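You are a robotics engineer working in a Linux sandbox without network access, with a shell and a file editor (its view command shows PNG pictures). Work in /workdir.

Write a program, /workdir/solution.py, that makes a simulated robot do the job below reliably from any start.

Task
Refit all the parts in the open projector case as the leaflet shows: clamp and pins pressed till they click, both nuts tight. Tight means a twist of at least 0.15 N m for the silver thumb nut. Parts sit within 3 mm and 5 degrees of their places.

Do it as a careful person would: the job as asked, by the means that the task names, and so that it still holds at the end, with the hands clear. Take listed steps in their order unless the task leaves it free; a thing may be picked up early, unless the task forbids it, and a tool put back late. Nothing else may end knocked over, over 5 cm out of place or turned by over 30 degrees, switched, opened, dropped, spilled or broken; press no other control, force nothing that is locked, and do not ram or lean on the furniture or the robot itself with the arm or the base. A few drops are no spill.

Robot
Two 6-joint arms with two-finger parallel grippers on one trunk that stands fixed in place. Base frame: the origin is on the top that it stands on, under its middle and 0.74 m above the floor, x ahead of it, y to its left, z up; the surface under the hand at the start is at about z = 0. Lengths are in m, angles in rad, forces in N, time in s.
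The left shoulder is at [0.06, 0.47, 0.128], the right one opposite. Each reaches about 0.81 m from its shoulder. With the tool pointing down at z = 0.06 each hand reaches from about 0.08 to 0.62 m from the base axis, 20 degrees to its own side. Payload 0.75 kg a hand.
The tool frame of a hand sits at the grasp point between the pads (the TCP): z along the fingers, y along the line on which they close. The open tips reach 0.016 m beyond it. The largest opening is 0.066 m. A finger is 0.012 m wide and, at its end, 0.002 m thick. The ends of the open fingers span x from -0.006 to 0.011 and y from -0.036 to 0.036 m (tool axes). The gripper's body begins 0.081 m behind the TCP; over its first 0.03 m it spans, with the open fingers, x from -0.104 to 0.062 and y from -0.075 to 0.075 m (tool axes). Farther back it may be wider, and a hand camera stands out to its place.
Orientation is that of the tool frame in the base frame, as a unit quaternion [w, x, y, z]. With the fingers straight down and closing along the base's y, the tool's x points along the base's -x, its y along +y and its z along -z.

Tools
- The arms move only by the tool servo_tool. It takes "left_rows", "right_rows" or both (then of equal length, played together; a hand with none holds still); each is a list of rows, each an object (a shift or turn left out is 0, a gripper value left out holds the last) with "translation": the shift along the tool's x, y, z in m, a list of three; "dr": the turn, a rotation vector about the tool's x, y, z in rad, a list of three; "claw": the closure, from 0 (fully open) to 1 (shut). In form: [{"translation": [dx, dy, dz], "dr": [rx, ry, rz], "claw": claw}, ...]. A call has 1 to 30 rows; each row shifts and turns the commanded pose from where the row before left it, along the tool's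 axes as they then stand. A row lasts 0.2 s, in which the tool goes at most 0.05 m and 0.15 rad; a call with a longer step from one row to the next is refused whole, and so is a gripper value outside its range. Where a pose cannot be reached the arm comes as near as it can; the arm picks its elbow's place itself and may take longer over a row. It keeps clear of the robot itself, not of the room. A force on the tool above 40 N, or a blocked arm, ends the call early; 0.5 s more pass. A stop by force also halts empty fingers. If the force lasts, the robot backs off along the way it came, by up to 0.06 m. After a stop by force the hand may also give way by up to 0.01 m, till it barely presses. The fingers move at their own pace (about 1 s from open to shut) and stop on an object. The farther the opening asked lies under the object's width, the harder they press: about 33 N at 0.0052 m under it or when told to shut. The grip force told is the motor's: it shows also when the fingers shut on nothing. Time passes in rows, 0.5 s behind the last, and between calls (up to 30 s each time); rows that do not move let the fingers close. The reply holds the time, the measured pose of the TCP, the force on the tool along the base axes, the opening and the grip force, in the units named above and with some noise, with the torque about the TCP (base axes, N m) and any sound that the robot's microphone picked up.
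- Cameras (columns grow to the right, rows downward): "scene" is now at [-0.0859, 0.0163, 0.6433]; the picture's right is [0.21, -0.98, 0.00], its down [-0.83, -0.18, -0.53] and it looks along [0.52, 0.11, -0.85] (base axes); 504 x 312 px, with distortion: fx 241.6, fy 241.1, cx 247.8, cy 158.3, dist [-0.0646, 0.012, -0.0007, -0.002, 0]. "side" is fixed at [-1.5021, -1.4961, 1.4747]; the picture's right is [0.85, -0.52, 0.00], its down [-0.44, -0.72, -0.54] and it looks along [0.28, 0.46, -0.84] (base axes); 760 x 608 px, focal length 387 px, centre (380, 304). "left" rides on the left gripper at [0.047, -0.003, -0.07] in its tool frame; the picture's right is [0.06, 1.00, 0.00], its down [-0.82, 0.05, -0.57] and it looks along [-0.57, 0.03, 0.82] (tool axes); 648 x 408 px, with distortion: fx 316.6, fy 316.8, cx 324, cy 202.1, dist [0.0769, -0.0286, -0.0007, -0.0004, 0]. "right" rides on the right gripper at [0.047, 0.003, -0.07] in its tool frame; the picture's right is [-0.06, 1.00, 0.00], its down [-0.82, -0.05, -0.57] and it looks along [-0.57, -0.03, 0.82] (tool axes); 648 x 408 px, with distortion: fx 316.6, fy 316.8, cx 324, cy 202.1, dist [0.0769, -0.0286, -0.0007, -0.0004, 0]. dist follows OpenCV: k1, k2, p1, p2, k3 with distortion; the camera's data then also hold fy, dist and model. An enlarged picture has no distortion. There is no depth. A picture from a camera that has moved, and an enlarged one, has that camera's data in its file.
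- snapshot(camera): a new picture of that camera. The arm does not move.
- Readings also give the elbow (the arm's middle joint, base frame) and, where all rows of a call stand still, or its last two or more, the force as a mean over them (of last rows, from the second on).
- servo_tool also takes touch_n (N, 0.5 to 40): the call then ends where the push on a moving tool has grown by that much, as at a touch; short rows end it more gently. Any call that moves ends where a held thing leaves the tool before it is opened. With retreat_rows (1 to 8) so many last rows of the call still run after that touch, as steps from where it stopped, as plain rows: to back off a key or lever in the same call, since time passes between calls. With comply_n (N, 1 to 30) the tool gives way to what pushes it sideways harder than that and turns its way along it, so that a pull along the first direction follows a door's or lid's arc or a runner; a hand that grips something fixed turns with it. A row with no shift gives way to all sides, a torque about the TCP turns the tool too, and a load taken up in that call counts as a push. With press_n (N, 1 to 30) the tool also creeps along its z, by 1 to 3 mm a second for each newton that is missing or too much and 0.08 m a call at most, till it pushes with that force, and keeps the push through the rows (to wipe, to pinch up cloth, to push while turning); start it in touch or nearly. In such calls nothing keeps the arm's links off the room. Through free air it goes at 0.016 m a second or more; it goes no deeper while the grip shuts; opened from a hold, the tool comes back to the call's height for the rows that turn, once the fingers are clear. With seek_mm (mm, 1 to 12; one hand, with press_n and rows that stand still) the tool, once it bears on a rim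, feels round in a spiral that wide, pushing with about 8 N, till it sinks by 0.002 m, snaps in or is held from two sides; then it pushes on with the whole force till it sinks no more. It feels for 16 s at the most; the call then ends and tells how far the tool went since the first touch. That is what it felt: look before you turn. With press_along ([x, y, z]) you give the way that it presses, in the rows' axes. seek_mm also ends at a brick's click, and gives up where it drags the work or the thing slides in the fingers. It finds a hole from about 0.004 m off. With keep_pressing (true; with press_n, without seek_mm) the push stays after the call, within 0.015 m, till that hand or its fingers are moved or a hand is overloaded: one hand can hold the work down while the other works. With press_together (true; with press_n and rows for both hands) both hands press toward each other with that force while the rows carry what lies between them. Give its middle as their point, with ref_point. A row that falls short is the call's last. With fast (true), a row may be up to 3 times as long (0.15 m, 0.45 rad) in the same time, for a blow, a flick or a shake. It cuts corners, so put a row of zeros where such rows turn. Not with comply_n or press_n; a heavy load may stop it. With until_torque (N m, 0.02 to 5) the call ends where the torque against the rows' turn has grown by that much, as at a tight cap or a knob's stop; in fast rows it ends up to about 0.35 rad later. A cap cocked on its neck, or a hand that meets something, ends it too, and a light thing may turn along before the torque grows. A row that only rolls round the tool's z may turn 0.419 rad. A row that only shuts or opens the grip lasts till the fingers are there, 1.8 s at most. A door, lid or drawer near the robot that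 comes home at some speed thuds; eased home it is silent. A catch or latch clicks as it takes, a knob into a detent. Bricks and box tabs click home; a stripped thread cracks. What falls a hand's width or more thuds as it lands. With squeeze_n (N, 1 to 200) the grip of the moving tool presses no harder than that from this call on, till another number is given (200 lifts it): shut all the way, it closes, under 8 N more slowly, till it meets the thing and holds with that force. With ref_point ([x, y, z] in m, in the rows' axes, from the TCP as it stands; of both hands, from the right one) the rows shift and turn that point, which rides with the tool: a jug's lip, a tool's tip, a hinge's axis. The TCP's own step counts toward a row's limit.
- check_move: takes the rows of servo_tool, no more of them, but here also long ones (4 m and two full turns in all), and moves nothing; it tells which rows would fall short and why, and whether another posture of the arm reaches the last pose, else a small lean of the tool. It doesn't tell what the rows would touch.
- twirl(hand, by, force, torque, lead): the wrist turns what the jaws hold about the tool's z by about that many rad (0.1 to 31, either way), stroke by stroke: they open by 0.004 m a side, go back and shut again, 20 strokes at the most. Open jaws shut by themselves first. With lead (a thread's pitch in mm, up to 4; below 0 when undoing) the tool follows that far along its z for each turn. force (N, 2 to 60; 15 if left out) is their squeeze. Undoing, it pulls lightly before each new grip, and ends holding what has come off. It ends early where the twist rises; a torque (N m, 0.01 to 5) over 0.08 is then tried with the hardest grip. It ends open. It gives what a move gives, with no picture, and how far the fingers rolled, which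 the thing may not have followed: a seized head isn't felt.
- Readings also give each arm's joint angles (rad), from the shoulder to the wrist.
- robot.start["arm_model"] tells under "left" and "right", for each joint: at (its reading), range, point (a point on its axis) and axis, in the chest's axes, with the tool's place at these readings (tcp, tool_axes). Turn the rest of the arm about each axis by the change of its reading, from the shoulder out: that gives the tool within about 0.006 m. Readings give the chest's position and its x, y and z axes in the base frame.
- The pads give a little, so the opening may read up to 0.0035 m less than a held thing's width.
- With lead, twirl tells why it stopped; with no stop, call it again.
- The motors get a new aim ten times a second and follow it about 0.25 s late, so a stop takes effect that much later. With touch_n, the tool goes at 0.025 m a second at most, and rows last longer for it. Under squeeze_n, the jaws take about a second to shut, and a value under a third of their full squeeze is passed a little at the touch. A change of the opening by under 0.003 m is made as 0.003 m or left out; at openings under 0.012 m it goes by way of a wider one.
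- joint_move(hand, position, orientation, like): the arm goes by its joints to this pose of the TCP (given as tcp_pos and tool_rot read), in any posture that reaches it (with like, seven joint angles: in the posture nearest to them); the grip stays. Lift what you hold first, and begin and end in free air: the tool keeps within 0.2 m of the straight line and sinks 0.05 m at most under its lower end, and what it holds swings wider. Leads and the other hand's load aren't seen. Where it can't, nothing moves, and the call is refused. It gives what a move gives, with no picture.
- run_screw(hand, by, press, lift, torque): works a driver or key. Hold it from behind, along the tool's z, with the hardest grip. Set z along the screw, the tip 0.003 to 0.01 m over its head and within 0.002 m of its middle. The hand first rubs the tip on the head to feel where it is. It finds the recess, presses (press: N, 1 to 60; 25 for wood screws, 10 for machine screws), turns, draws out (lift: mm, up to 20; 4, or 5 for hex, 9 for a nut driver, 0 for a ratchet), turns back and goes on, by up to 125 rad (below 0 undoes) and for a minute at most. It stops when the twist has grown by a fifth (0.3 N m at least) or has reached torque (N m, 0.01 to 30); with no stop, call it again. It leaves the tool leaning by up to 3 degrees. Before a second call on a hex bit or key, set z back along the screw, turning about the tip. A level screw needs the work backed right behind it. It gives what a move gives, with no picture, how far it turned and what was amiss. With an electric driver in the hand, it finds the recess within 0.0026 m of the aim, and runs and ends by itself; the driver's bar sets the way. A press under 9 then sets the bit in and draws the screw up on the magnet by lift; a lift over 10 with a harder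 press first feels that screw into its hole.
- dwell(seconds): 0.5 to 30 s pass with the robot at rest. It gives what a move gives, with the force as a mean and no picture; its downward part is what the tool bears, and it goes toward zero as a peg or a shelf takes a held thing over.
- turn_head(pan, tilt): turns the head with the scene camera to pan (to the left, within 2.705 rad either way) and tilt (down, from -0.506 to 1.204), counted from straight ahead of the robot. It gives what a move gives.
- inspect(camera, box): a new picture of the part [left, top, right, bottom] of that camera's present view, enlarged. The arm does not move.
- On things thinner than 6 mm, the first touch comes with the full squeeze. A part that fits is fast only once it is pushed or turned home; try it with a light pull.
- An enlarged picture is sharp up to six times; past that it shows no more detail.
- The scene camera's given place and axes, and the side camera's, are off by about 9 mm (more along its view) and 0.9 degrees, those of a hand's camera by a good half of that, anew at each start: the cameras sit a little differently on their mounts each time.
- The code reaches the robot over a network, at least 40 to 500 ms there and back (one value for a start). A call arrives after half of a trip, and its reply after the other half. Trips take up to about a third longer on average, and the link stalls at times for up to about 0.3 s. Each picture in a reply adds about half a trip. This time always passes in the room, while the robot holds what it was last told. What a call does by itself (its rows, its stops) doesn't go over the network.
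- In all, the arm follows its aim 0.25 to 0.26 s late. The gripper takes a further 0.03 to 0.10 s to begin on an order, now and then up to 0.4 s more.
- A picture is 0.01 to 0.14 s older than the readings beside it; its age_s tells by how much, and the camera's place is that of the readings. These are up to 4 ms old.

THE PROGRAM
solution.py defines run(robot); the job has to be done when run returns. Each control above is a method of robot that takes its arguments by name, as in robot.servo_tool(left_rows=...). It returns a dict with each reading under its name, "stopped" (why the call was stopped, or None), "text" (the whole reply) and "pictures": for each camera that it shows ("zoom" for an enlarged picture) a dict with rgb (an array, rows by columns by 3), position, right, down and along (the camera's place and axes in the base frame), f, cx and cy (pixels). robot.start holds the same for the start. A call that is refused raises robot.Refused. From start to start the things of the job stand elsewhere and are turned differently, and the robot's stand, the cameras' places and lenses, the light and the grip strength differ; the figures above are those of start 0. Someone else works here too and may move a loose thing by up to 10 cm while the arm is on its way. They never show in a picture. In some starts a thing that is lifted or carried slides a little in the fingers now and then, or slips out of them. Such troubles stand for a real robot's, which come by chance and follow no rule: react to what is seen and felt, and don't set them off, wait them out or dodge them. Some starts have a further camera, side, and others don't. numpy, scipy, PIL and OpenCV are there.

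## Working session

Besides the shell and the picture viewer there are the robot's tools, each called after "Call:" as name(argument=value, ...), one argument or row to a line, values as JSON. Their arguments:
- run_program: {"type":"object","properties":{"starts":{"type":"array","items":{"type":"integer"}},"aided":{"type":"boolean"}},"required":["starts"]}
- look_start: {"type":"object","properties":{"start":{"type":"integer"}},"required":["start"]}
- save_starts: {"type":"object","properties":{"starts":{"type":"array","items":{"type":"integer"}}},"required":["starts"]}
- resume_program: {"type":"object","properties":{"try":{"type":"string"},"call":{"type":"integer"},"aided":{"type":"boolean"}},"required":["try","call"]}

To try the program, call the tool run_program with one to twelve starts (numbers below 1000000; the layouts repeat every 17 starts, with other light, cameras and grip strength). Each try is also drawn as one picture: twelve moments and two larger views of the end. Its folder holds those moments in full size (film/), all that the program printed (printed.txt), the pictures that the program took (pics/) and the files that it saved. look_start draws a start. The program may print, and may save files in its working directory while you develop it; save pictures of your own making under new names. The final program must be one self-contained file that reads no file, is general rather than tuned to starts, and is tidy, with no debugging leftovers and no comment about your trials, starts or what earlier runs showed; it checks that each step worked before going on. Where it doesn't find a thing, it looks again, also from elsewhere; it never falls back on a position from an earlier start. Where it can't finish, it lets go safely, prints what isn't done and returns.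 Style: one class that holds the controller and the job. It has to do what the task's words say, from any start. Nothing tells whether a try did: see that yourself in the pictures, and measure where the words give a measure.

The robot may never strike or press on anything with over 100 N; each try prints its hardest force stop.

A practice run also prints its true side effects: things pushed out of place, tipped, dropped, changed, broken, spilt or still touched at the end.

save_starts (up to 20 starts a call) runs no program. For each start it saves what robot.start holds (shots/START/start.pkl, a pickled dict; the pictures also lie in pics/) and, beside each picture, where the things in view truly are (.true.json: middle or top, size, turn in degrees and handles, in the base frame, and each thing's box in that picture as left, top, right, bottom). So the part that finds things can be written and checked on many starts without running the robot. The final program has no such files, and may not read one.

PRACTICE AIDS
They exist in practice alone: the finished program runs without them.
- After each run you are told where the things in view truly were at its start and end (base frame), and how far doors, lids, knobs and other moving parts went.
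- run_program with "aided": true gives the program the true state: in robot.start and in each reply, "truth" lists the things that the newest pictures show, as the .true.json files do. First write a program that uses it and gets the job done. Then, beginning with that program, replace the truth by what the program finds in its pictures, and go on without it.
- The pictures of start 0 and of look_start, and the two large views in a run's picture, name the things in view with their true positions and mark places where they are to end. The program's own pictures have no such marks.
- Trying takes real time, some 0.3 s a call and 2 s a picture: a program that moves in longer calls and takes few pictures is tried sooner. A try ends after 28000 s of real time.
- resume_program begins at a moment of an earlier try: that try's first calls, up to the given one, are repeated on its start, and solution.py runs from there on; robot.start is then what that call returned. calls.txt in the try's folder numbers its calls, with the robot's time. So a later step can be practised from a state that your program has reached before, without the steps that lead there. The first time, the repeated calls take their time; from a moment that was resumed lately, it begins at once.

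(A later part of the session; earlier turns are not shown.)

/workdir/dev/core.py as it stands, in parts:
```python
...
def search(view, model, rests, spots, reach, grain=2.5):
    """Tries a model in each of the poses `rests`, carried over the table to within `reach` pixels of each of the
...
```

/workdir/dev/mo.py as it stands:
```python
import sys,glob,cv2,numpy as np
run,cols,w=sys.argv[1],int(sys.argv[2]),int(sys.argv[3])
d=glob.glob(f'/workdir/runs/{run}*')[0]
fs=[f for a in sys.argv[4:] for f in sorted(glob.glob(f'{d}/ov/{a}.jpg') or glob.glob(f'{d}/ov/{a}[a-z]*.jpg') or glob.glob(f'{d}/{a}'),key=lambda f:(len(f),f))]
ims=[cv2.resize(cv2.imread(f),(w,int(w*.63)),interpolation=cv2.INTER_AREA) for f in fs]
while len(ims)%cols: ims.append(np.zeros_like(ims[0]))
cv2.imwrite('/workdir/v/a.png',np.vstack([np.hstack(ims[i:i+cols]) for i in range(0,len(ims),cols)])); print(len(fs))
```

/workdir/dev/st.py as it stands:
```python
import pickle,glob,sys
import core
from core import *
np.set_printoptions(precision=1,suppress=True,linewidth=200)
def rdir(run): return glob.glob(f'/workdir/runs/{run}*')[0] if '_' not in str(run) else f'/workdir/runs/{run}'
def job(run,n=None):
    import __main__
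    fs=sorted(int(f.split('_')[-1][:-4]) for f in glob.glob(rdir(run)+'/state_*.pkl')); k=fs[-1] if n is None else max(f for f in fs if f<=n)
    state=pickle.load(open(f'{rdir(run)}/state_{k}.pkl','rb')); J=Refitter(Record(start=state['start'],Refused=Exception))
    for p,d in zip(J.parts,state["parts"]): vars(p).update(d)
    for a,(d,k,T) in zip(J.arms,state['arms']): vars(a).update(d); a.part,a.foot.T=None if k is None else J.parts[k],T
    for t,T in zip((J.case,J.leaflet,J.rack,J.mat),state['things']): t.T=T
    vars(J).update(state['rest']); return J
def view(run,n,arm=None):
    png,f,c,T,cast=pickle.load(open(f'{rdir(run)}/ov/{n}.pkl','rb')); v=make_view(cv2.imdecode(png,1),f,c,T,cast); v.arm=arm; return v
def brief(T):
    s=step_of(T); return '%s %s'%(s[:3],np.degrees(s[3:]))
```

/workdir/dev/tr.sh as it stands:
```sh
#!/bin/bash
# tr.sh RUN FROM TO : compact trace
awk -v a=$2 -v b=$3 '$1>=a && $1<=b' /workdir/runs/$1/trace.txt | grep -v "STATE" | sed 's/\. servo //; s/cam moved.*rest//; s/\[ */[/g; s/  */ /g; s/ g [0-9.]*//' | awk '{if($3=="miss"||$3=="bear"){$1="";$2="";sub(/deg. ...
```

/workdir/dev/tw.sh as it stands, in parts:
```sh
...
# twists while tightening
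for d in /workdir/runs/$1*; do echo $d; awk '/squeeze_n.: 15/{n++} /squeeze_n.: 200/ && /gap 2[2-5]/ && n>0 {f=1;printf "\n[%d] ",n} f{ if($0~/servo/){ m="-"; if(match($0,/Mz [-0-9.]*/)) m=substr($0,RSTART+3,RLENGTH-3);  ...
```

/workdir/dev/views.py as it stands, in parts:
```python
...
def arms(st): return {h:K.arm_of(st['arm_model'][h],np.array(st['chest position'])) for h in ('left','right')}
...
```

```bash
cd /workdir/dev; ./tr.sh 023_start5 576 612 110 | sed 's/ gap [0-9.]*//' ; grep -n "def filter_shape" -A8 scenery.py; grep -n "def case_shape" -A42 scenery.py | grep -n -i "145\|filter\|slot\|def " ; python mo.py 023_start5 4 330 58?load? 58?case 64?load? 64?case
```

```text
576  PLAN filter ('fit_in', 'left', 'cost 3.8', 'tilt 22', 'gap', 59.0) 0s
577  l 24 [142.9 88.2 114.1] F [0.7 -0.4 1.7]
578  case l [-0.1 -0.2 0. ] [-0. -0.1 -0. ]
580  load 0.77 [0. -0. 0.] [0.1 -0.4 0. ]
581  l 5 [145.3 91.8 86.4] F [0.7 -0.8 3.2] |  miss [-0.6 -0.2 -0.7] 
582  case l [-0. -0.5 0.1] [-0.1 -0.1 -0. ]
584  load 0.78 [0. -0. -0.] [0. 0. -0.]
585  l 3 [145. 91.3 79.9] F [0.5 0.1 2.7] Mz -0.09 |  miss [0.1 0. -0.1] 
586  l 2 [145.5 91.2 76.9] F [-0.5 -0.3 2.7] Mz -0.13 |  miss [-0.4 0.1 -0.2] 
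587  l 2 [144.8 90.8 73.6] F [0.8 -0.6 2.5] Mz -0.11 |  miss [0.2 0.5 0.1] 
588  l 2 [144.6 91. 72.5] F [1.3 1.5 7.5] Mz -0.12 |  miss [0.5 0.6 -2.1] 
589  l 2 [144.7 91.2 71.8] F [0.7 1.3 7.9] Mz -0.09 |  miss [0.6 0.5 -2.5] 
590  l 2 [144.7 91.2 71.6] F [1. 1.7 8.6] Mz -0.12 |  miss [0.8 0.5 -3. ] 
591  l 2 [144.7 91.2 71.4] F [-0.4 3.2 9.9] Mz -0.12 |  miss [1. 0.5 -3. ] 
592  l 2 [145.1 91.3 70.9] F [1. 1.2 9.3] Mz -0.10 |  miss [0.8 0.4 -2.7] 
593  l 2 [145.1 91.3 70.7] F [-0.6 2.2 10.2] Mz -0.14 |  miss [0.6 1. -3. ] 
594  l 2 [145. 91.3 70.6] F [0.9 2.7 9.9] Mz -0.14 |  miss [0.8 0.5 -3.1] 
595  l 2 [145. 91.3 70.5] F [0.6 2.5 10.1] Mz -0.10 |  miss [0.9 0.5 -3.1] 
596  l 2 [145.1 91.3 70.5] F [1. 0.4 9.2] |  miss [0.7 1.1 -3.2] 
597  l 2 [145.1 91.3 70. ] F [1.4 2.1 11.2] Mz -0.13 |  miss [0. 1. -2.7] 
598  l 2 [145. 91.3 69.9] F [-0.4 3. 10.8] Mz -0.14 |  miss [-0.4 0.3 -3.1] 
599  l 2 [145. 91.3 69.8] F [-0.4 2.3 10.4] Mz -0.13 |  miss [0.1 0.7 -3.1] 
600  l 2 [145. 91.3 69.7] F [0.9 2.4 10.5] Mz -0.14 |  miss [0.1 0.7 -3.1] 
601  l 2 [145. 91.3 69.7] F [0.7 1.1 11.2] Mz -0.12 |  miss [-0.1 1.3 -3.2] 
602  l 2 [145. 91.3 69.5] F [1.7 1.4 11.4] Mz -0.13 |  miss [-0.8 1.3 -3. ] 
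603  l 2 [145. 91.2 69.5] F [0.3 3. 10.5] Mz -0.09 |  miss [-1.3 0.8 -3.2] 
604  l 2 [144.8 91.1 69.2] F [-0.4 6.6 10.7] Mz -0.10 |  miss [-0.8 -0.1 -2.9] 
605  l 2 [144.8 91.1 69.2] F [0.7 2.8 11. ] Mz -0.13 |  miss [-0.9 0.4 -3.2] 
606  l 2 [144.8 91.1 69.1] F [1.1 4. 11.4] Mz -0.10 |  miss [-0.9 0.4 -3.1] 
607  l 2 [144.8 91.1 69.1] F [1.6 1.8 11.5] Mz -0.15 |  miss [-1. 1.1 -3.2] 
608  l 2 [144.8 91.1 69. ] F [2.7 0.2 9.7] Mz -0.13 |  miss [-1.7 1.1 -3.1] 
609  l 2 [144.7 91.1 69. ] F [1.7 3.8 10.8] |  miss [-2.1 0.4 -3.2] 
610  l 2 [144.9 91. 68.9] F [-1.6 11.1 7.9] |  miss [-1.8 -0.4 -3.1] 
611  l 2 [144.9 90.9 68.9] F [-2.5 11.1 9.1] |  miss [-0.7 -0.7 -3.2] 
612  l 2 [144.9 90.9 68.9] F [-1.3 7.1 10.2] |  miss [0.3 0.1 -3.2] 

87:def filter_shape():
88-    return frame_shape((225, 208, 188), 26, 4, 50, 5) + box(-2, 2, -21, 21, 5, 45, (110, 100, 92))
89-
90-
91-def lamp_shape():
92-    shape = box(7.2, 13.5, -26, 26, 0, 50, MIRROR)
93-    for y in np.linspace(-26, 24.3, 11):
94-        shape += box(-15, 7.2, y, y + 1.7, 0, 50, MIRROR)
95-    return shape + box(13.5, 14.3, -16, 16, 12, 44, (150, 73, 22)) + box(14.3, 15, -9, 9, 19, 37, (245, 185, 8))
1:28:def case_shape():
7:34-        shape += slot(x, 55, 3.5, 29.5, 6, 22)
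8:35-    shape += slot(100, 55, 3.5, 36.5, 6, 22, 45) + slot(-145, -18, 4.5, 26.5, 6, 20) + slot(-112, -18, 8, 25.5, 6, 18)
9:36-    shape += slot(-5, -94, 4.5, 29.5, 4, 16, 90) + slot(100, -22, 3.5, 27.5, 5, 18, 90)
23:50-def rack_shape():
26:53-        shape += slot(x, -44.5, 3.5, 29.5, 4, 12, 0, SLATE) + slot(x, 41.3, *size, 4, 12, 0, SLATE)
30:57-def mat_shape():
35:62-    return shape + slot(-62, 52, 3.5, 27.5, 5, 8, 90, SLATE)
38:65-def leaflet_shape():
5
```

View /workdir/v/a.png

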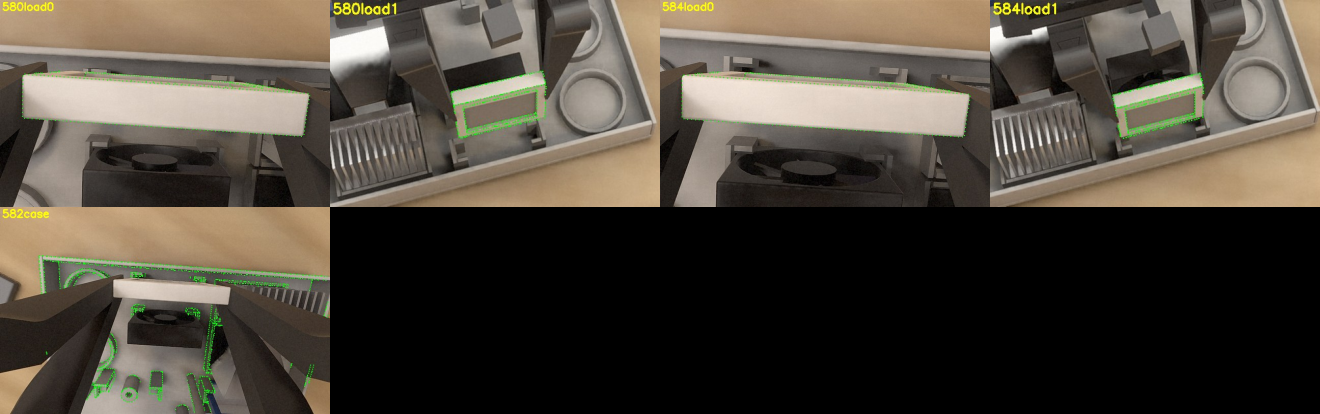

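```bash
cd /workdir/dev; cat > fz.py <<'E'
import sys,re,glob
name=sys.argv[1]
for pat in sys.argv[2:]:
  for d in sorted(glob.glob(f'/workdir/runs/{pat}*')):
    on=False; out=''; n=0
    for l in open(d+'/trace.txt'):
        if ' PLAN ' in l or 'PLACED' in l or 'TROUBLE' in l:
            if on and out: print(d[14:],head,out[:int(170)],'...' if len(out)>170 else '')
            on=f"PLAN {name} ('fit_in'" in l; out=''
            if on: head=re.search(r"'(left|right)'",l)[1][0]+' t'+re.search(r"tilt (\d+)",l)[1]+' g'+l.split("'gap', ")[1][:2]; z0=None; loads=0
        elif on and ' load ' in l: loads+=1
        elif on and loads==2 and 'servo' in l:
            v=[float(x) for x in re.findall(r'-?\d+\.\d*',l.split('[',1)[1])[:6]]
            z0=z0 or v[2]; out+=' %.0f/%.0f'%(z0-v[2],v[5])
E
python fz.py filter 020 023
```

```text
020_start11 l t22 g59  0/3 0/-0 4/3 5/5 6/8 8/8 9/10 9/10 9/10 9/10 10/10 11/10 11/10 12/10 13/11 14/10 15/11 15/11 16/10 16/11 16/10 16/11 17/9 18/12 19/12 19/12 19/12 20/11 21/11 22/10 22/14 ...
020_start13 l t1 g15  0/3 0/-1 0/-0 0/-0 3/2 6/2 8/5 10/6 12/7 14/7 15/7 17/6 19/5 20/6 21/6 23/6 23/6 23/8 24/12 24/0 -18/-4 
020_start15 l t1 g15  0/3 4/3 6/4 7/6 8/6 8/8 8/8 9/8 9/10 10/10 11/10 11/10 11/10 12/11 12/10 13/10 14/10 14/9 15/9 15/9 15/9 15/10 16/10 16/8 16/6 17/7 17/9 17/10 17/5 19/10 20/10 21/9 22/9 ...
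020_start16 l t0 g15  0/3 3/3 5/4 7/8 8/10 8/10 9/9 9/10 9/10 9/11 9/11 10/12 10/11 10/11 10/11 10/12 10/11 10/12 11/12 11/14 11/13 11/13 11/13 11/12 11/13 12/13 12/13 12/12 12/12 12/13 13/13 ...
023_start1 l t1 g15  0/2 4/1 6/4 9/4 10/7 11/7 12/7 14/7 15/7 16/7 17/8 18/8 19/7 20/8 21/7 22/7 23/8 23/12 23/16 23/-1 -19/-4 
023_start2 l t1 g15  0/2 0/-1 0/-1 2/1 2/0 5/0 5/5 5/3 5/7 6/0 7/3 7/5 7/5 7/6 7/1 7/0 7/3 7/7 7/2 7/1 7/-3 7/1 7/1 7/6 7/7 9/10 9/8 9/9 9/10 10/11 10/7 10/7 10/3 10/3 10/11 10/10 10/12 10/1 ...
023_start2 l t1 g15  0/2 1/-1 2/3 4/3 6/3 7/5 7/6 7/5 7/6 8/6 8/5 8/6 8/5 8/8 8/7 8/6 8/5 9/4 10/8 10/9 10/10 11/10 11/9 11/9 11/7 11/10 11/8 11/2 11/4 11/5 11/11 12/13 12/12 12/11 12/11 12/ ...
023_start2 l t2 g15  0/-6 1/-5 0/-9 0/-9 0/-8 5/-5 10/-6 14/-3 14/7 14/6 14/-6 14/-4 14/8 14/-3 14/2 14/8 14/7 14/8 14/5 14/2 14/-0 14/-0 14/7 14/8 14/8 14/1 14/-3 14/-2 14/-2 14/4 13/-4 0/- ...
023_start3 l t0 g59  0/3 4/2 8/6 11/3 13/7 15/6 16/7 16/6 18/2 19/6 21/7 22/5 23/7 24/6 24/7 25/6 26/9 26/10 26/10 30/2 -13/-4 
023_start4 l t23 g59  0/3 3/2 6/2 8/6 9/7 10/8 11/9 12/10 12/9 13/10 14/10 14/10 15/10 15/9 15/10 16/9 17/9 17/10 17/9 17/9 17/8 18/10 18/10 18/11 18/10 18/9 19/9 19/9 19/10 19/9 19/10 19/9 2 ...
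023_start5 l t22 g59  0/3 3/3 6/2 7/8 8/8 8/9 8/10 9/9 9/10 9/10 9/10 9/9 10/11 10/11 10/10 10/10 10/11 10/11 10/10 11/11 11/11 11/11 11/12 11/10 11/11 11/8 11/9 11/10 11/8 11/12 12/11 12/10  ...
023_start5 r t20 g15  0/-0 -0/1 2/-0 0/-1 -2/-2 0/1 2/1 4/1 4/1 5/0 6/1 6/0 6/-0 6/3 8/2 8/2 9/3 9/2 9/3 10/2 10/3 11/3 11/3 12/3 12/3 13/2 14/3 15/3 16/2 18/2 18/3 20/3 22/5 22/4 22/5 22/1 - ...
023_start7 l t1 g15  0/2 1/2 1/2 2/2 2/0 4/2 5/2 6/3 7/4 8/4 9/5 10/6 10/6 10/5 11/6 11/4 11/5 12/5 13/6 14/6 15/6 16/6 17/7 18/6 19/6 20/6 20/6 21/6 22/6 22/7 23/11 23/11 23/13 25/2 -22/-3 
```

```bash
cd /workdir/dev; cat > cnt.py <<'E'
import sys,re,glob,collections
T=collections.defaultdict(lambda: collections.defaultdict(int)); runs=[d for pat in sys.argv[1:] for d in sorted(glob.glob(f'/workdir/runs/{pat}*'))]
for d in runs:
    on=None
    for l in open(d+'/trace.txt'):
        if ' PLAN ' in l or 'PLACED' in l or 'TROUBLE' in l or 'squeeze_n' in l:
            m=re.search(r"PLAN (.*) \('fit_in'",l); on=m and m[1]; loads=0
        elif on and ' load ' in l: loads+=1
        elif on and loads>=2 and 'servo' in l: T[on][d]+=1
print(' '*14,*['%4s'%d.split('start')[1] for d in runs])
for n in T: print(n.ljust(14),*['%4d'%T[n][d] for d in runs])
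E
python cnt.py 020 023
```

```text
                 11   12   13   14   15   16    1    2    3    4    5    7
funnel           12   14   12    8   10    8   10   11    9   13   14    8
lamp block       12    8   13    9   13   14   13   12   16   10   11   15
blue lens        16   17   14   24   14   13   17   14   15   13   14   14
red glass        39   18   12   15   15   20   13   22   14   18   13   23
green panel      22   24   14   18   26   23   16   15   23   12   79   14
yellow lens      17   13   18   28   17   18   13   18   16   17   16   21
lens barrel      13   31   14  110   15   11   20   35   22   25   13   13
mirror           29   14   12   17   16   26   13   19   12   21   13   34
clamp            16    0   13   16   21   17   19   16   12   17   18   16
fan              17    0   25    0   14   14   13   16   18   14   13   15
filter           34    0   20    0   39   63   21  532   21   39  259   35
power board      10    0   15    0   16   11   14   14   11   13   64   12
first speaker     8    0   10    0    8    9    9    9   11   10   15   11
second speaker    8    0   11    0    8    9   11   13    9    9    9    9
main board        7    0    9    0    8   11    8    8   12    9    8    0
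first pin        17    0   14    0   54   15   16   15   15   12   16    0
second pin       12    0   13    0    0   15   14   17   18   17   22    0
cover            13    0    9    0    0   10   11   12   14   10   25    0
first nut        18    0   10    0    0   11   13   11   11   10   28    0
second nut       18    0   16    0    0   11   21   14   18   14   16    0
```

```bash
cd /workdir/dev; ./tr.sh 023_start2 1943 2037 125 | sed "s/{'until_torque'/{u/; s/{'squeeze_n'/{s/" | awk 'NR<6 || NR>20' | grep -v "gap 3[0-9.]*$" | cut -c1-120 | tail -n 52; ./tr.sh 023_start3 1305 1340 130 | tail -n 13
```

```text
1944  l 16 [302.2 268.7 134.5] F [2.9 -2.9 0. ] gap 23.6
1945  case l [-0.3 -0.1 0.3] [-0.1 0. -0. ]
1947  load 0.66 [0.2 0. -0.4] [-0.1 -0. 0. ]
1965  l 1 [300.2 270.1 94.5] F [3.4 -3. -0.6] gap 33.7 |  miss [0.9 -1.1 -0.9] 
1966  l 1 [300.9 270.1 92.7] F [-3.1 1.7 -0.4] gap 33.7 |  miss [0.3 -1.1 1.8] 
1967  l 1 [302. 268.6 92.1] F [-3.2 2.4 -0.5] gap 33.7 |  miss [-0.7 0.4 0.6] 
1969  l 1 {s: 15} [301.7 268. 92.1] F [2.1 -1. 3.3] gap 24.2
1970  l 1 [301.7 268. 92.1] F [1.6 -0.4 3.6] gap 24.2 |  bear 0.5 [0. 0. 0.]
1971  l 27 {u: 0.1} [302. 268.4 91.3] F [-0.5 -0.1 0.6] Mz 0.03 gap 24.2
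1974  case l None
1975  l 1 [299.7 268.2 90.2] F [4.6 -4.3 -0.2] gap 33.2 |  miss [1.4 0.8 0.6] 
1976  l 1 [301.7 269.5 89.3] F [-3.6 2.3 -1.6] gap 33.2 |  miss [-0.5 -0.4 0.9] 
1978  l 1 {s: 15} [301.3 268.4 89.1] F [0.6 -0.8 -0.7] gap 24.2
1979  l 27 {u: 0.1} [301.5 268.8 88.7] F [1.7 -1.8 -0.1] Mz 0.03 gap 24.2
1982  case l None
1983  l 1 [301.6 268.7 91.7] F [0.9 -1.1 -3.4] gap 33.2 |  miss [-0.4 0.4 -0.8] 
1985  l 1 {s: 15} [301.4 268.7 92. ] F [0.8 -0.3 1.1] gap 23.8
1986  l 27 {u: 0.1} [301.5 268.9 91.4] F [0.6 -1.5 -0.9] Mz 0.03 gap 23.6
1989  case l None
1990  l 1 [300.3 269. 91. ] F [3.2 -2.4 0.7] gap 33.5 |  miss [0.9 0. -0.1] 
1991  l 1 [299.9 268.9 90.8] F [0.9 0.4 0.7] gap 33.5 |  miss [1.3 0.1 0.2] 
1992  l 1 [300. 269. 90.1] F [4.1 -2.9 0. ] gap 33.5 |  miss [1.2 0.1 0.7] 
1993  l 1 [302.3 267.9 89.8] F [-3.9 2. -1.5] gap 33.5 |  miss [-1.1 1.2 0.3] 
1994  l 1 [300. 269.8 90.9] F [3.9 -3.8 0.1] gap 33.5 |  miss [1.2 -0.8 -1.1] 
1996  l 1 {s: 15} [300.5 270.4 90.8] F [-1.8 1.4 -0.6] gap 23.9
1997  l 27 {u: 0.1} [298.3 270.8 90.2] F [-1.8 2. 5.4] Mz 0.10 gap 23.6
2000  case l None
2001  l 1 [301.7 267.8 92.5] F [-2.5 1.6 -1.5] gap 33.5 |  miss [-0.6 1.3 -1.6] 
2002  l 1 [300.7 270.1 91.4] F [2.3 -2.6 0.9] gap 33.5 |  miss [0.5 -1.1 1.1] 
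2003  l 1 [300.8 268.7 91.2] F [1.7 -2.1 1.2] gap 33.5 |  miss [0.4 0.4 0.2] 
2005  l 1 {s: 15} [301. 268.7 91.3] F [-2.5 1.5 0.3] gap 24.0
2006  l 27 {u: 0.1} [302.2 270.1 90.6] F [-1. 1.6 0.6] Mz 0.06 gap 23.5
2009  case l None
2010  l 1 [301.6 268.4 90.6] F [-3. 2.7 0.5] gap 33.5 |  miss [-0.4 0.7 0.3] 
2012  l 1 {s: 15} [302. 266.9 90.5] F [-1.5 -0.6 0.2] gap 23.5
2013  l 28 {u: 0.1} [302.4 270.3 89.2] F [-0.8 1.5 -1.8] Mz 0.02 gap 23.6
2016  case l None
2017  l 1 [301. 269.4 91.3] F [1.9 -1.5 -2. ] gap 33.5 |  miss [0.2 -0.3 -0.4] 
2019  l 1 {s: 15} [301.2 268.5 91.7] F [-2. 1.4 -0.3] gap 23.6
2020  l 27 {u: 0.1} [301.6 270.4 90.3] F [0. -0.5 -0.1] Mz 0.01 gap 23.6
2023  case l None
2024  l 1 [301.7 269. 88.9] F [-4.2 3.3 -1.5] gap 33.5 |  miss [-0.5 0. 1.9] 
2026  l 1 {s: 15} [301.8 267.1 89.7] F [-1. 0.1 0.3] gap 23.5
2027  l 27 {u: 0.1} [289.5 262.2 89.6] F [-1.1 -0.2 1.9] Mz -0.01 gap 12.5 stopped in row 8 (left hand): the tor
2030  case l None
2031  l 4 [302.7 270.2 90.6] F [2.7 -2.9 -0.3] gap 33.4 |  miss [-1.4 -1.1 0.3] 
2032  l 1 [301.5 268.7 90.1] F [3.6 -3.2 0. ] gap 33.4 |  miss [-0.3 0.4 0.5] 
2034  l 1 {s: 200} [301.4 266.8 90.3] F [0.4 -2.4 0.2] gap 16.7
2036  l 7 {s: 200} [301.6 266. 131.4] F [0.1 -0.4 -2.7] gap 31.7 |  miss [-0.5 0.5 1. ] 
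2037  look second nut True 0.62 [4.8 7.7 1.6] [-1. -1.7 1.9]
2037  TROUBLE the fingers did not get the second nut

1330  case r [-0.2 0.4 0.5] [0. -0.1 -0.2]
1331  r 2 [276.7 26.3 91.8] F [-3.8 -11.1 -1.6] gap 33.4 |  miss [0.7 1.2 -1.5] 
1332  r 1 [276.8 27.3 92.1] F [-4. -10.3 -1.4] gap 33.4 |  miss [0.6 0.2 -0.3] 
1333  r 1 [276.9 27.5 92.4] F [-0.3 -0.3 -0.3] gap 33.4
1334  r 1 {'squeeze_n': 15} [277.1 27.8 92.5] F [3. 5.1 -0.1] gap 23.9
1335  r 1 [277.1 27.8 92.5] F [2.3 4.6 0.3] gap 23.9 |  bear 0.5 [-0. -0. 0.]
1336  r 7 {'until_torque': 0.1} [277. 27.8 92.4] F [0.7 0.4 0.7] Mz 0.02 gap 23.9
1337  r 1 [277. 27.8 92.4] F [0.1 4. 0.4] gap 33.8
1338  r 8 [277.5 27.6 91.7] F [0.6 1.1 -1.1] gap 33.8
1339  case r [0. 0.1 0.2] [-0.1 -0. -0.1]
1339  TROUBLE the right arm cannot go on in a line
1340  l 1 {'squeeze_n': 200} [296.9 442.5 301.6] F [0.7 -0.4 0.6] gap 31.2
```

```bash
cd /workdir/dev; ./tr.sh 023_start3 1305 1330 120 | tail -n 8; grep -n "^132[6-9] \|^133[0-9] " ../runs/023_start3/calls.txt | cut -c1-160 | head -3; python - <<'E'
from st import *
for n in (1305,1376):
    J=job('023_start3',n); print([a.signs for a in J.arms], np.round(J.arms[1].q*100))
d=np.loadtxt('/workdir/runs/023_start3/joints.txt',converters={0:lambda s:s=='True'}); d=d[d[:,0]==1]
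np.set_printoptions(precision=2); print(d[-24:-10,7:13])
E
```

```text
1323  r 3 [276.4 26.9 94.2] F [0.7 3. -0.7] gap 23.6 |  miss [-1.6 0.4 1.9] 
1324  r 2 [276.4 26.9 91.8] F [4.4 9.8 9.3] gap 23.6 |  miss [-1.5 -0.9 -0.8] 
1325  r 2 [276.4 26.8 91.7] F [4.3 11.1 10.7] gap 23.6 |  miss [-1.5 -0.9 -3.1] 
1326  r 2 [276.4 26.9 91.8] F [0.6 -3.4 -0.8] gap 23.6 |  miss [-1.5 -1. -3.3] 
1328  r 1 [274.6 25.7 91.7] F [-2.3 -5.3 -0.1] gap 33.4
1329  r 6 [273.9 26.5 91. ] F [0.7 2.8 2.3] gap 33.4
1330  case r [-0.2 0.4 0.5] [0. -0.1 -0.2]

1326:1326 2221.5 s servo_tool
1327:1327 2221.8 s inspect
1328:1328 2223.3 s servo_tool
[array([-1.,  1.,  1., -1.,  1., -1.]), array([1., 1., 1., 1., 1., 1.])] [ 23.  48. 139.  -1. 130.  -5.]
[array([-1.,  1.,  1., -1.,  1., -1.]), array([1., 1., 1., 1., 1., 1.])] [140.  96.  25.  -3. 197.  77.]
[[ 0.23  0.52  1.43 -0.02  1.22 -0.03]
 [ 0.23  0.54  1.45 -0.03  1.19 -0.05]
 [ 0.23  0.55  1.46 -0.02  1.16 -0.05]
 [ 0.23  0.48  1.39 -0.01  1.3  -0.05]
 [ 1.16  0.78  0.71 -0.02  1.69  0.6 ]
 [ 1.17  0.75  0.82 -0.02  1.6   0.6 ]
 [ 1.16  0.75  0.83 -0.01  1.58  0.6 ]
 [ 1.17  0.75  0.83 -0.02  1.59  0.6 ]
 [ 1.17  0.76  0.82 -0.01  1.59  0.6 ]
 [ 1.17  0.76  0.83 -0.01  1.58  0.61]
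 [ 1.16  0.75  0.84 -0.01  1.58  0.61]
 [ 1.16  0.75  0.85 -0.01  1.56  0.6 ]
 [ 1.16  0.75  0.85 -0.01  1.56  0.61]
 [ 1.16  0.75  0.86 -0.02  1.55  0.61]]
```

```bash
cd /workdir/dev; ./tr.sh 023_start7 926 934 125 | tail -n 7; ./tr.sh 023_start7 955 965 125 | tail -n 6;  ./tr.sh 023_start7 1062 1070 150 | tail -n 4; python mo.py 023_start7 3 400 9[2-3]?look 95?look 99?look
```

```text
929  r 23 [619.2 -9.1 49.4] F [-7.3 -6.2 0.9] gap 39.4
930  look main board True 0.77 [0.2 -0.9 0.1] [-0.5 0. -0. ]
931  r 1 [619. -7.2 49.5] F [-4.3 -3.3 1.3] gap 0.0
932  r 5 [627. 17.9 43.2] F [-9.6 -9.3 1.1] gap 0.0 |  miss [2.8 -0. 2.9] 
933  r 2 [629.6 19.2 46.7] F [-0.8 -1. 1.8] gap 0.0 |  miss [0.3 -1.6 -3.5] 
934  r 27 [577.2 68.4 41.6] F [0.3 -2.2 -3. ] gap 0.0

961  r 2 [633.2 16.8 49.1] F [0.5 0.2 1.1] gap 0.0 |  miss [-3.4 1.5 -4.8] 
962  r 2 [631.9 21.3 62.6] F [-4.6 -3.7 -1.6] gap 0.0 |  miss [-2.1 -3.5 -13.6] 
963  r 4 [630.4 17.2 41.9] F [2.3 3.1 3.9] gap 0.0 |  miss [-0.7 1.4 4.5] 
964  r 2 [629.1 16.3 44.6] F [6. 4.8 -3.4] gap 0.0 |  miss [1.1 2.1 1.8] 
965  r 27 [575. 70.4 42.9] F [1.2 0.3 -2. ] gap 0.0

1069  l 18 [299.3 414.7 301.4] F [1.4 0.7 -2.5] gap 43.3
1070  r 20 [527.5 -31. 19.8] F [-2.3 -2.6 3.9] gap 0.0 stopped in row 12 (right hand): the force on the tool passed its limit at 59 N (the readings ar
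1070  TROUBLE the right arm was stopped: stopped in row 12 (right hand): the force on the tool passed its limit at 59 N (the readings are from after t

2
```

View /workdir/v/a.png

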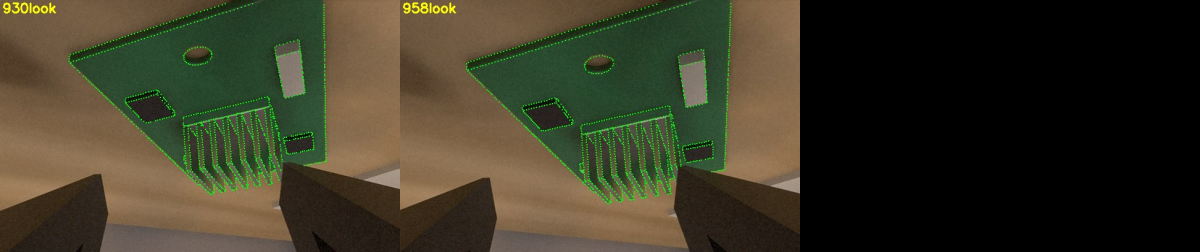

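```bash
cd /workdir/dev; awk '$1>=1017 && $1<=1073' ../runs/023_start7/trace.txt | grep -v "servo l\|STATE" | cut -c1-330 | sed 's/  */ /g'; python - <<'E'
import numpy as np
d=np.loadtxt('/workdir/runs/023_start7/joints.txt',converters={0:lambda s:s=='True'}); d=d[d[:,0]==1]
np.set_printoptions(precision=2,suppress=True,linewidth=150)
k=np.flatnonzero(np.abs(d[:,1:7]-d[:,7:13]).max(1)>.06); print(len(d),k); 
for i in k[:6]: print(d[i,1:7],d[i,7:13])
E
```

```text
1017 1353 PLAN main board ('drag', 'right', 'cost 0.0', 'tilt 49', 'gap', 0) 4s
1018 1359 . servo r 1 [ 271.1 -459. 294.9] F [2.6 0.1 2.5] gap 40.2 g 0.1
1019 1364 . servo r 24 [620.2 -11.4 49.8] F [-8. -8. 0.4] gap 40.2 g 0.1
1020 1364 look main board True 0.76 [ 0.8 -0.6 0.3] [-0.5 0.1 -0.5]
1021 1366 . servo r 1 [620.1 -10.5 50.1] F [-8.6 -7.6 0. ] gap 0.0 g 25.7
1022 1368 . servo r 5 [625.5 20.1 42.5] F [-10.2 -9.2 0.9] gap 0.0 g 25.4
1022 1368 miss [ 4.8 -1.4 3.8] deg 0.5
1023 1369 . servo r 2 [633.7 18.7 55.5] F [-3.4 -3.5 1. ] gap 0.0 g 25.5
1023 1369 miss [ -3.7 -0.6 -13.1] deg 1.2
1024 1370 . servo r 3 [632.6 17.7 53.1] F [-10.1 -9.8 0. ] gap 0.0 g 25.8
1024 1370 miss [-2.2 0.5 -6.8] deg 0.2
1025 1371 . servo r 3 [631.6 17.9 44. ] F [4.9 3.2 0.2] gap 0.0 g 25.9
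1025 1371 miss [-1.2 0.6 2.3] deg 0.2
1026 1377 . servo r 27 [575.9 73.6 53.3] F [-4.7 -6.2 -1. ] gap 0.0 g 25.7
1027 1379 . servo r 6 [577.7 82.9 113.2] F [-0.2 0.1 0.1] gap 0.0 g 25.7
1027 1379 miss [ -0.6 -12.8 -24.6] deg 2.6
1027 1379 LOOK ROUND, missing ['main board']
1028 1380 . servo r 24 [580.1 76. 104.6] F [-0.8 0. -2.7] gap 0.0 g 25.7
1070 1463 . servo r 20 [527.5 -31. 19.8] F [-2.3 -2.6 3.9] gap 0.0 g 0.0 stopped in row 12 (right hand): the force on the tool passed its limit at 59 N (the readings are from after the stop); the commanded pose is now the measured one
1070 1463 TROUBLE the right arm was stopped: stopped in row 12 (right hand): the force on the tool passed its limit at 59 N (the readings are from after the stop); the commanded pose is now the measured one
1072 1465 . servo r 1 {'squeeze_n': 200} [527.5 -31. 19.9] F [-1. -1.3 0.4] gap 0.0 g 0.1
1073 1467 . servo r 8 [514. -51.2 54.7] F [ 7.6 5.4 -2.3] gap 0.0 g 0.0
1073 1467 miss [ 2.1 -3. 2.1] deg 0.6
1073 1467 LOOK ROUND, missing ['main board']
144 [ 61  62  63  64  65  66  67  68  69  70  71  72  73  74  75  76  77  78  79  80  81  82  83  84  85  86  87  88  89  90  91  92  93  94  95  96  97
  98  99 100 101 102]
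[ 1.52  0.65  1.36 -0.08  1.48 -0.1 ] [ 1.51  0.61  1.34 -0.07  1.55 -0.11]
[ 1.52  0.66  1.36 -0.08  1.46 -0.1 ] [ 1.51  0.61  1.34 -0.07  1.55 -0.11]
[ 1.52  0.67  1.37 -0.09  1.43 -0.1 ] [ 1.51  0.61  1.34 -0.07  1.55 -0.11]
[ 1.52  0.69  1.38 -0.09  1.39 -0.1 ] [ 1.51  0.61  1.34 -0.07  1.55 -0.11]
[ 1.52  0.59  1.3  -0.09  1.55 -0.1 ] [ 1.51  0.57  1.2  -0.08  1.73 -0.12]
[ 0.11 -0.43  1.84 -0.07  1.62  0.07] [ 0.13 -0.35  1.57 -0.1   1.85  0.07]
```

```bash
cd /workdir/dev; python - <<'E'
import numpy as np,glob
np.set_printoptions(precision=2,suppress=True,linewidth=150)
d=np.loadtxt('/workdir/runs/023_start7/joints.txt',converters={0:lambda s:s=='True'}); d=d[d[:,0]==1]
for i in list(range(57,62))+list(range(64,72))+list(range(92,104)): print(i,d[i,7:13],(d[i,1:7]-d[i,7:13]))
for f in sorted(glob.glob('/workdir/runs/02[03]*/joints.txt')):
    d=np.loadtxt(f,converters={0:lambda s:s=='True'}); e=np.abs(d[:,1:7]-d[:,7:13]).max(1); print(f[14:25],(e>.045).sum(),(e>.06).sum(),e.max().round(2),end=' | ')
E
grep -n "servo r" ../runs/023_start7/trace.txt | awk 'NR>=70 && NR<=84' | cut -c1-110
```

```text
57 [0.58 0.88 0.73 0.04 1.1  2.85] [-0.   -0.06  0.03 -0.   -0.02  0.  ]
58 [ 1.51  0.55  1.31 -0.08  1.62 -0.11] [ 0.01 -0.04  0.01  0.    0.01 -0.01]
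59 [ 1.51  0.61  1.34 -0.07  1.55 -0.11] [ 0.01  0.01  0.01  0.   -0.03  0.  ]
60 [ 1.51  0.61  1.34 -0.07  1.55 -0.11] [ 0.01  0.02  0.02 -0.   -0.05  0.01]
61 [ 1.51  0.61  1.34 -0.07  1.55 -0.11] [ 0.01  0.04  0.02 -0.01 -0.07  0.01]
64 [ 1.51  0.61  1.34 -0.07  1.55 -0.11] [ 0.01  0.08  0.04 -0.02 -0.15  0.02]
65 [ 1.51  0.57  1.2  -0.08  1.73 -0.12] [ 0.01  0.01  0.1  -0.01 -0.18  0.02]
66 [ 0.13 -0.35  1.57 -0.1   1.85  0.07] [-0.02 -0.08  0.27  0.03 -0.23  0.  ]
67 [ 0.11 -0.47  1.79 -0.06  1.78  0.06] [-0.02 -0.05  0.25  0.03 -0.23 -0.01]
68 [ 0.7   0.98  0.81 -0.06  0.51 -0.04] [ 0.01  0.09 -0.03  0.02 -0.13 -0.01]
69 [ 0.72  1.1   0.63 -0.06  0.51 -0.04] [ 0.01  0.11 -0.08  0.   -0.09  0.01]
70 [ 0.72  1.11  0.58 -0.06  0.54 -0.04] [ 0.01  0.11 -0.08 -0.01 -0.09  0.01]
71 [ 0.83  1.11  0.6  -0.2   0.56  0.14] [ 0.01  0.07 -0.04 -0.04 -0.1   0.05]
92 [ 0.84  1.1   0.52 -0.17  0.65  0.12] [ 0.01  0.05 -0.01 -0.02 -0.11  0.03]
93 [ 0.14 -0.29  1.44 -0.11  1.91  0.08] [-0.03 -0.1   0.3   0.04 -0.24  0.  ]
94 [ 0.1  -0.49  1.81 -0.05  1.77  0.07] [-0.02 -0.05  0.25  0.03 -0.24 -0.01]
95 [ 0.69  0.97  0.82 -0.05  0.5  -0.04] [ 0.01  0.1  -0.04  0.01 -0.12 -0.  ]
96 [ 0.72  1.1   0.62 -0.07  0.52 -0.04] [ 0.01  0.12 -0.09  0.   -0.08  0.01]
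97 [ 0.72  1.12  0.55 -0.07  0.55 -0.03] [ 0.01  0.1  -0.08 -0.   -0.09  0.01]
98 [ 0.72  1.12  0.54 -0.08  0.57 -0.03] [ 0.01  0.1  -0.05  0.   -0.11  0.01]
99 [ 0.72  1.13  0.56 -0.08  0.56 -0.03] [ 0.01  0.09 -0.05  0.   -0.1   0.01]
100 [ 0.84  1.11  0.57 -0.2   0.57  0.15] [ 0.01  0.06 -0.02 -0.02 -0.12  0.04]
101 [ 0.84  1.18  0.24 -0.14  0.79  0.08] [ 0.01 -0.04  0.2  -0.04 -0.22  0.06]
102 [ 0.84  1.14  0.33 -0.15  0.76  0.08] [-0.72 -1.6   1.56  0.06  0.83  0.01]
103 [ 0.11 -0.46  1.77 -0.05  1.77  0.05] [-0.   -0.01 -0.   -0.    0.    0.01]
020_start11 12 9 0.31 | 020_start12 0 0 0.04 | 020_start13 11 8 0.25 | 020_start14 0 0 0.04 | 020_start15 2 0 0.05 | 020_start16 2 0 0.06 | 023_start1/ 1 0 0.05 | 023_start2/ 34 4 0.06 | 023_start3/ 16 5 1.46 | 023_start4/ 10 1 0.06 | 023_start5/ 1 0 0.05 | 023_start7/ 59 42 1.6 | 1044:812 1073   . servo r 1 [ 99.2 -40.9  25.4] F [-0.3  1.   2.2] gap 49.1 g 0.0
1045:813 1075   . servo r 8 [100.4 -42.8  82.8] F [ 1.   1.9 -4.2] gap 49.1 g 0.1
1050:816 1082   . servo r 21 [ 281.  -454.9  302.3] F [3.6 0.9 0.9] gap 49.1 g 0.0
1109:858 1135   . servo r 1 [ 279.1 -455.6  302.9] F [ 1.5 -1.   2.9] gap 52.3 g 0.1
1110:859 1141   . servo r 24 [ 587.8 -128.1   63.4] F [-7.6 -5.1  0.3] gap 52.3 g 0.1
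1112:861 1143   . servo r 5 [ 592.4 -115.5   49.7] F [-6.4 -4.3  0.9] gap 52.3 g 0.1
1114:862 1143   . servo r 1 [ 593.5 -114.8   48.7] F [-7.8 -5.1  0.5] gap 52.3 g 0.0
1117:864 1145   . servo r 4 [ 597.8 -110.6   35. ] F [-6.8 -4.2  0. ] gap 52.3 g 0.0
1119:865 1146   . servo r 3 [ 600.8 -109.3   27.8] F [-7.3 -5.4  0.3] gap 52.3 g 0.0
1121:866 1147   . servo r 1 [ 601.4 -108.7   28.2] F [-7.1 -4.4  1.3] gap 34.3 g 32.9
1122:867 1148   . servo r 2 [ 601.5 -108.7   28.2] F [-6.7 -4.1  0.5] gap 34.3 g 33.2
1123:868 1150   . servo r 7 [ 603.  -108.5   81.9] F [11.1  7.9 -0.3] gap 34.3 g 33.6
1128:872 1161   . servo r 30 [117.4 -35.5  77.8] F [ 1.6  5.1 -2.3] gap 34.3 g 32.9
1129:873 1163   . servo r 6 [103.  -41.3  79.8] F [ 1.7  6.8 -1.8] gap 34.3 g 32.8
1131:876 1165   . servo r 7 [ 99.9 -42.   41.5] F [-0.2 -0.3  2. ] gap 34.3 g 33.1
```

```bash
cd /workdir/dev; ls; wc -l geom.py vision.py kin.py scenery.py parts.py detect.py job1.py job2.py job3.py job4.py; cat make.py
```

```text
__pycache__
base.py
bundle.py
cal.py
casefit.pkl
casemodel.py
cnt.py
core.py
detect.py
dev2.py
e1.txt
e2.txt
ed.py
er.txt
fake.py
fz.py
geom.py
job1.py
job2.py
job3.py
job4.py
kin.py
make.py
mo.py
p1.py
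p2.py
parts.py
pf.py
pf2.py
pm.py
res.sh
scenecam.pkl
scenery.py
st.py
sum.sh
sv.py
t1.py
t10.py
t11.py
t12.py
t13.py
t14.py
t15.py
t16.py
t17.py
t18.py
t19.py
t2.py
t20.py
t21.py
t22.py
t23.py
t24.py
t25.py
t26.py
t27.py
t28.py
t29.py
t3.py
t30.py
t31.py
t32.py
t33.py
t34.py
t35.py
t36.py
t37.py
t38.py
t39.py
t4.py
t40.py
t41.py
t42.py
t43.py
t44.py
t45.py
t46.py
t47.py
t48.py
t49.py
t5.py
t6.py
t7.py
t8.py
t9.py
tr.sh
trace.txt
tw.sh
views.py
vision.py
vision_old.py
   156 geom.py
   358 vision.py
   121 kin.py
   203 scenery.py
   129 parts.py
   112 detect.py
   304 job1.py
   298 job2.py
   206 job3.py
   474 job4.py
  2361 total
import re,sys
HEAD='''"""Refits the parts of an open projector case with two arms, going by the cameras alone."""
import heapq
import itertools
from functools import partial
from types import SimpleNamespace as Record

import cv2
import numpy as np
from scipy.spatial import ConvexHull, cKDTree
from scipy.spatial.transform import Rotation
'''
def source():
    out=HEAD
    for f in 'geom vision kin scenery parts detect job1 job2 job3 job4'.split():
        s=re.sub(r'^(from \S+ import .*|import \S+)\n','',open(f'/workdir/dev/{f}.py').read(),flags=re.M).strip('\n')
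        out+=('\n' if s.startswith('    ') else '\n\n')+s+'\n'
    return out
if __name__=='__main__':
    s=source(); open('/workdir/dev/core.py','w').write(s)
    if len(sys.argv)>1: open('/workdir/solution.py','w').write(s if sys.argv[1]=='final' else s+'\n\n'+open('/workdir/dev/trace.txt').read()+open(f'/workdir/dev/{sys.argv[1]}.txt').read())
    print(len(s.splitlines()),'lines')
```

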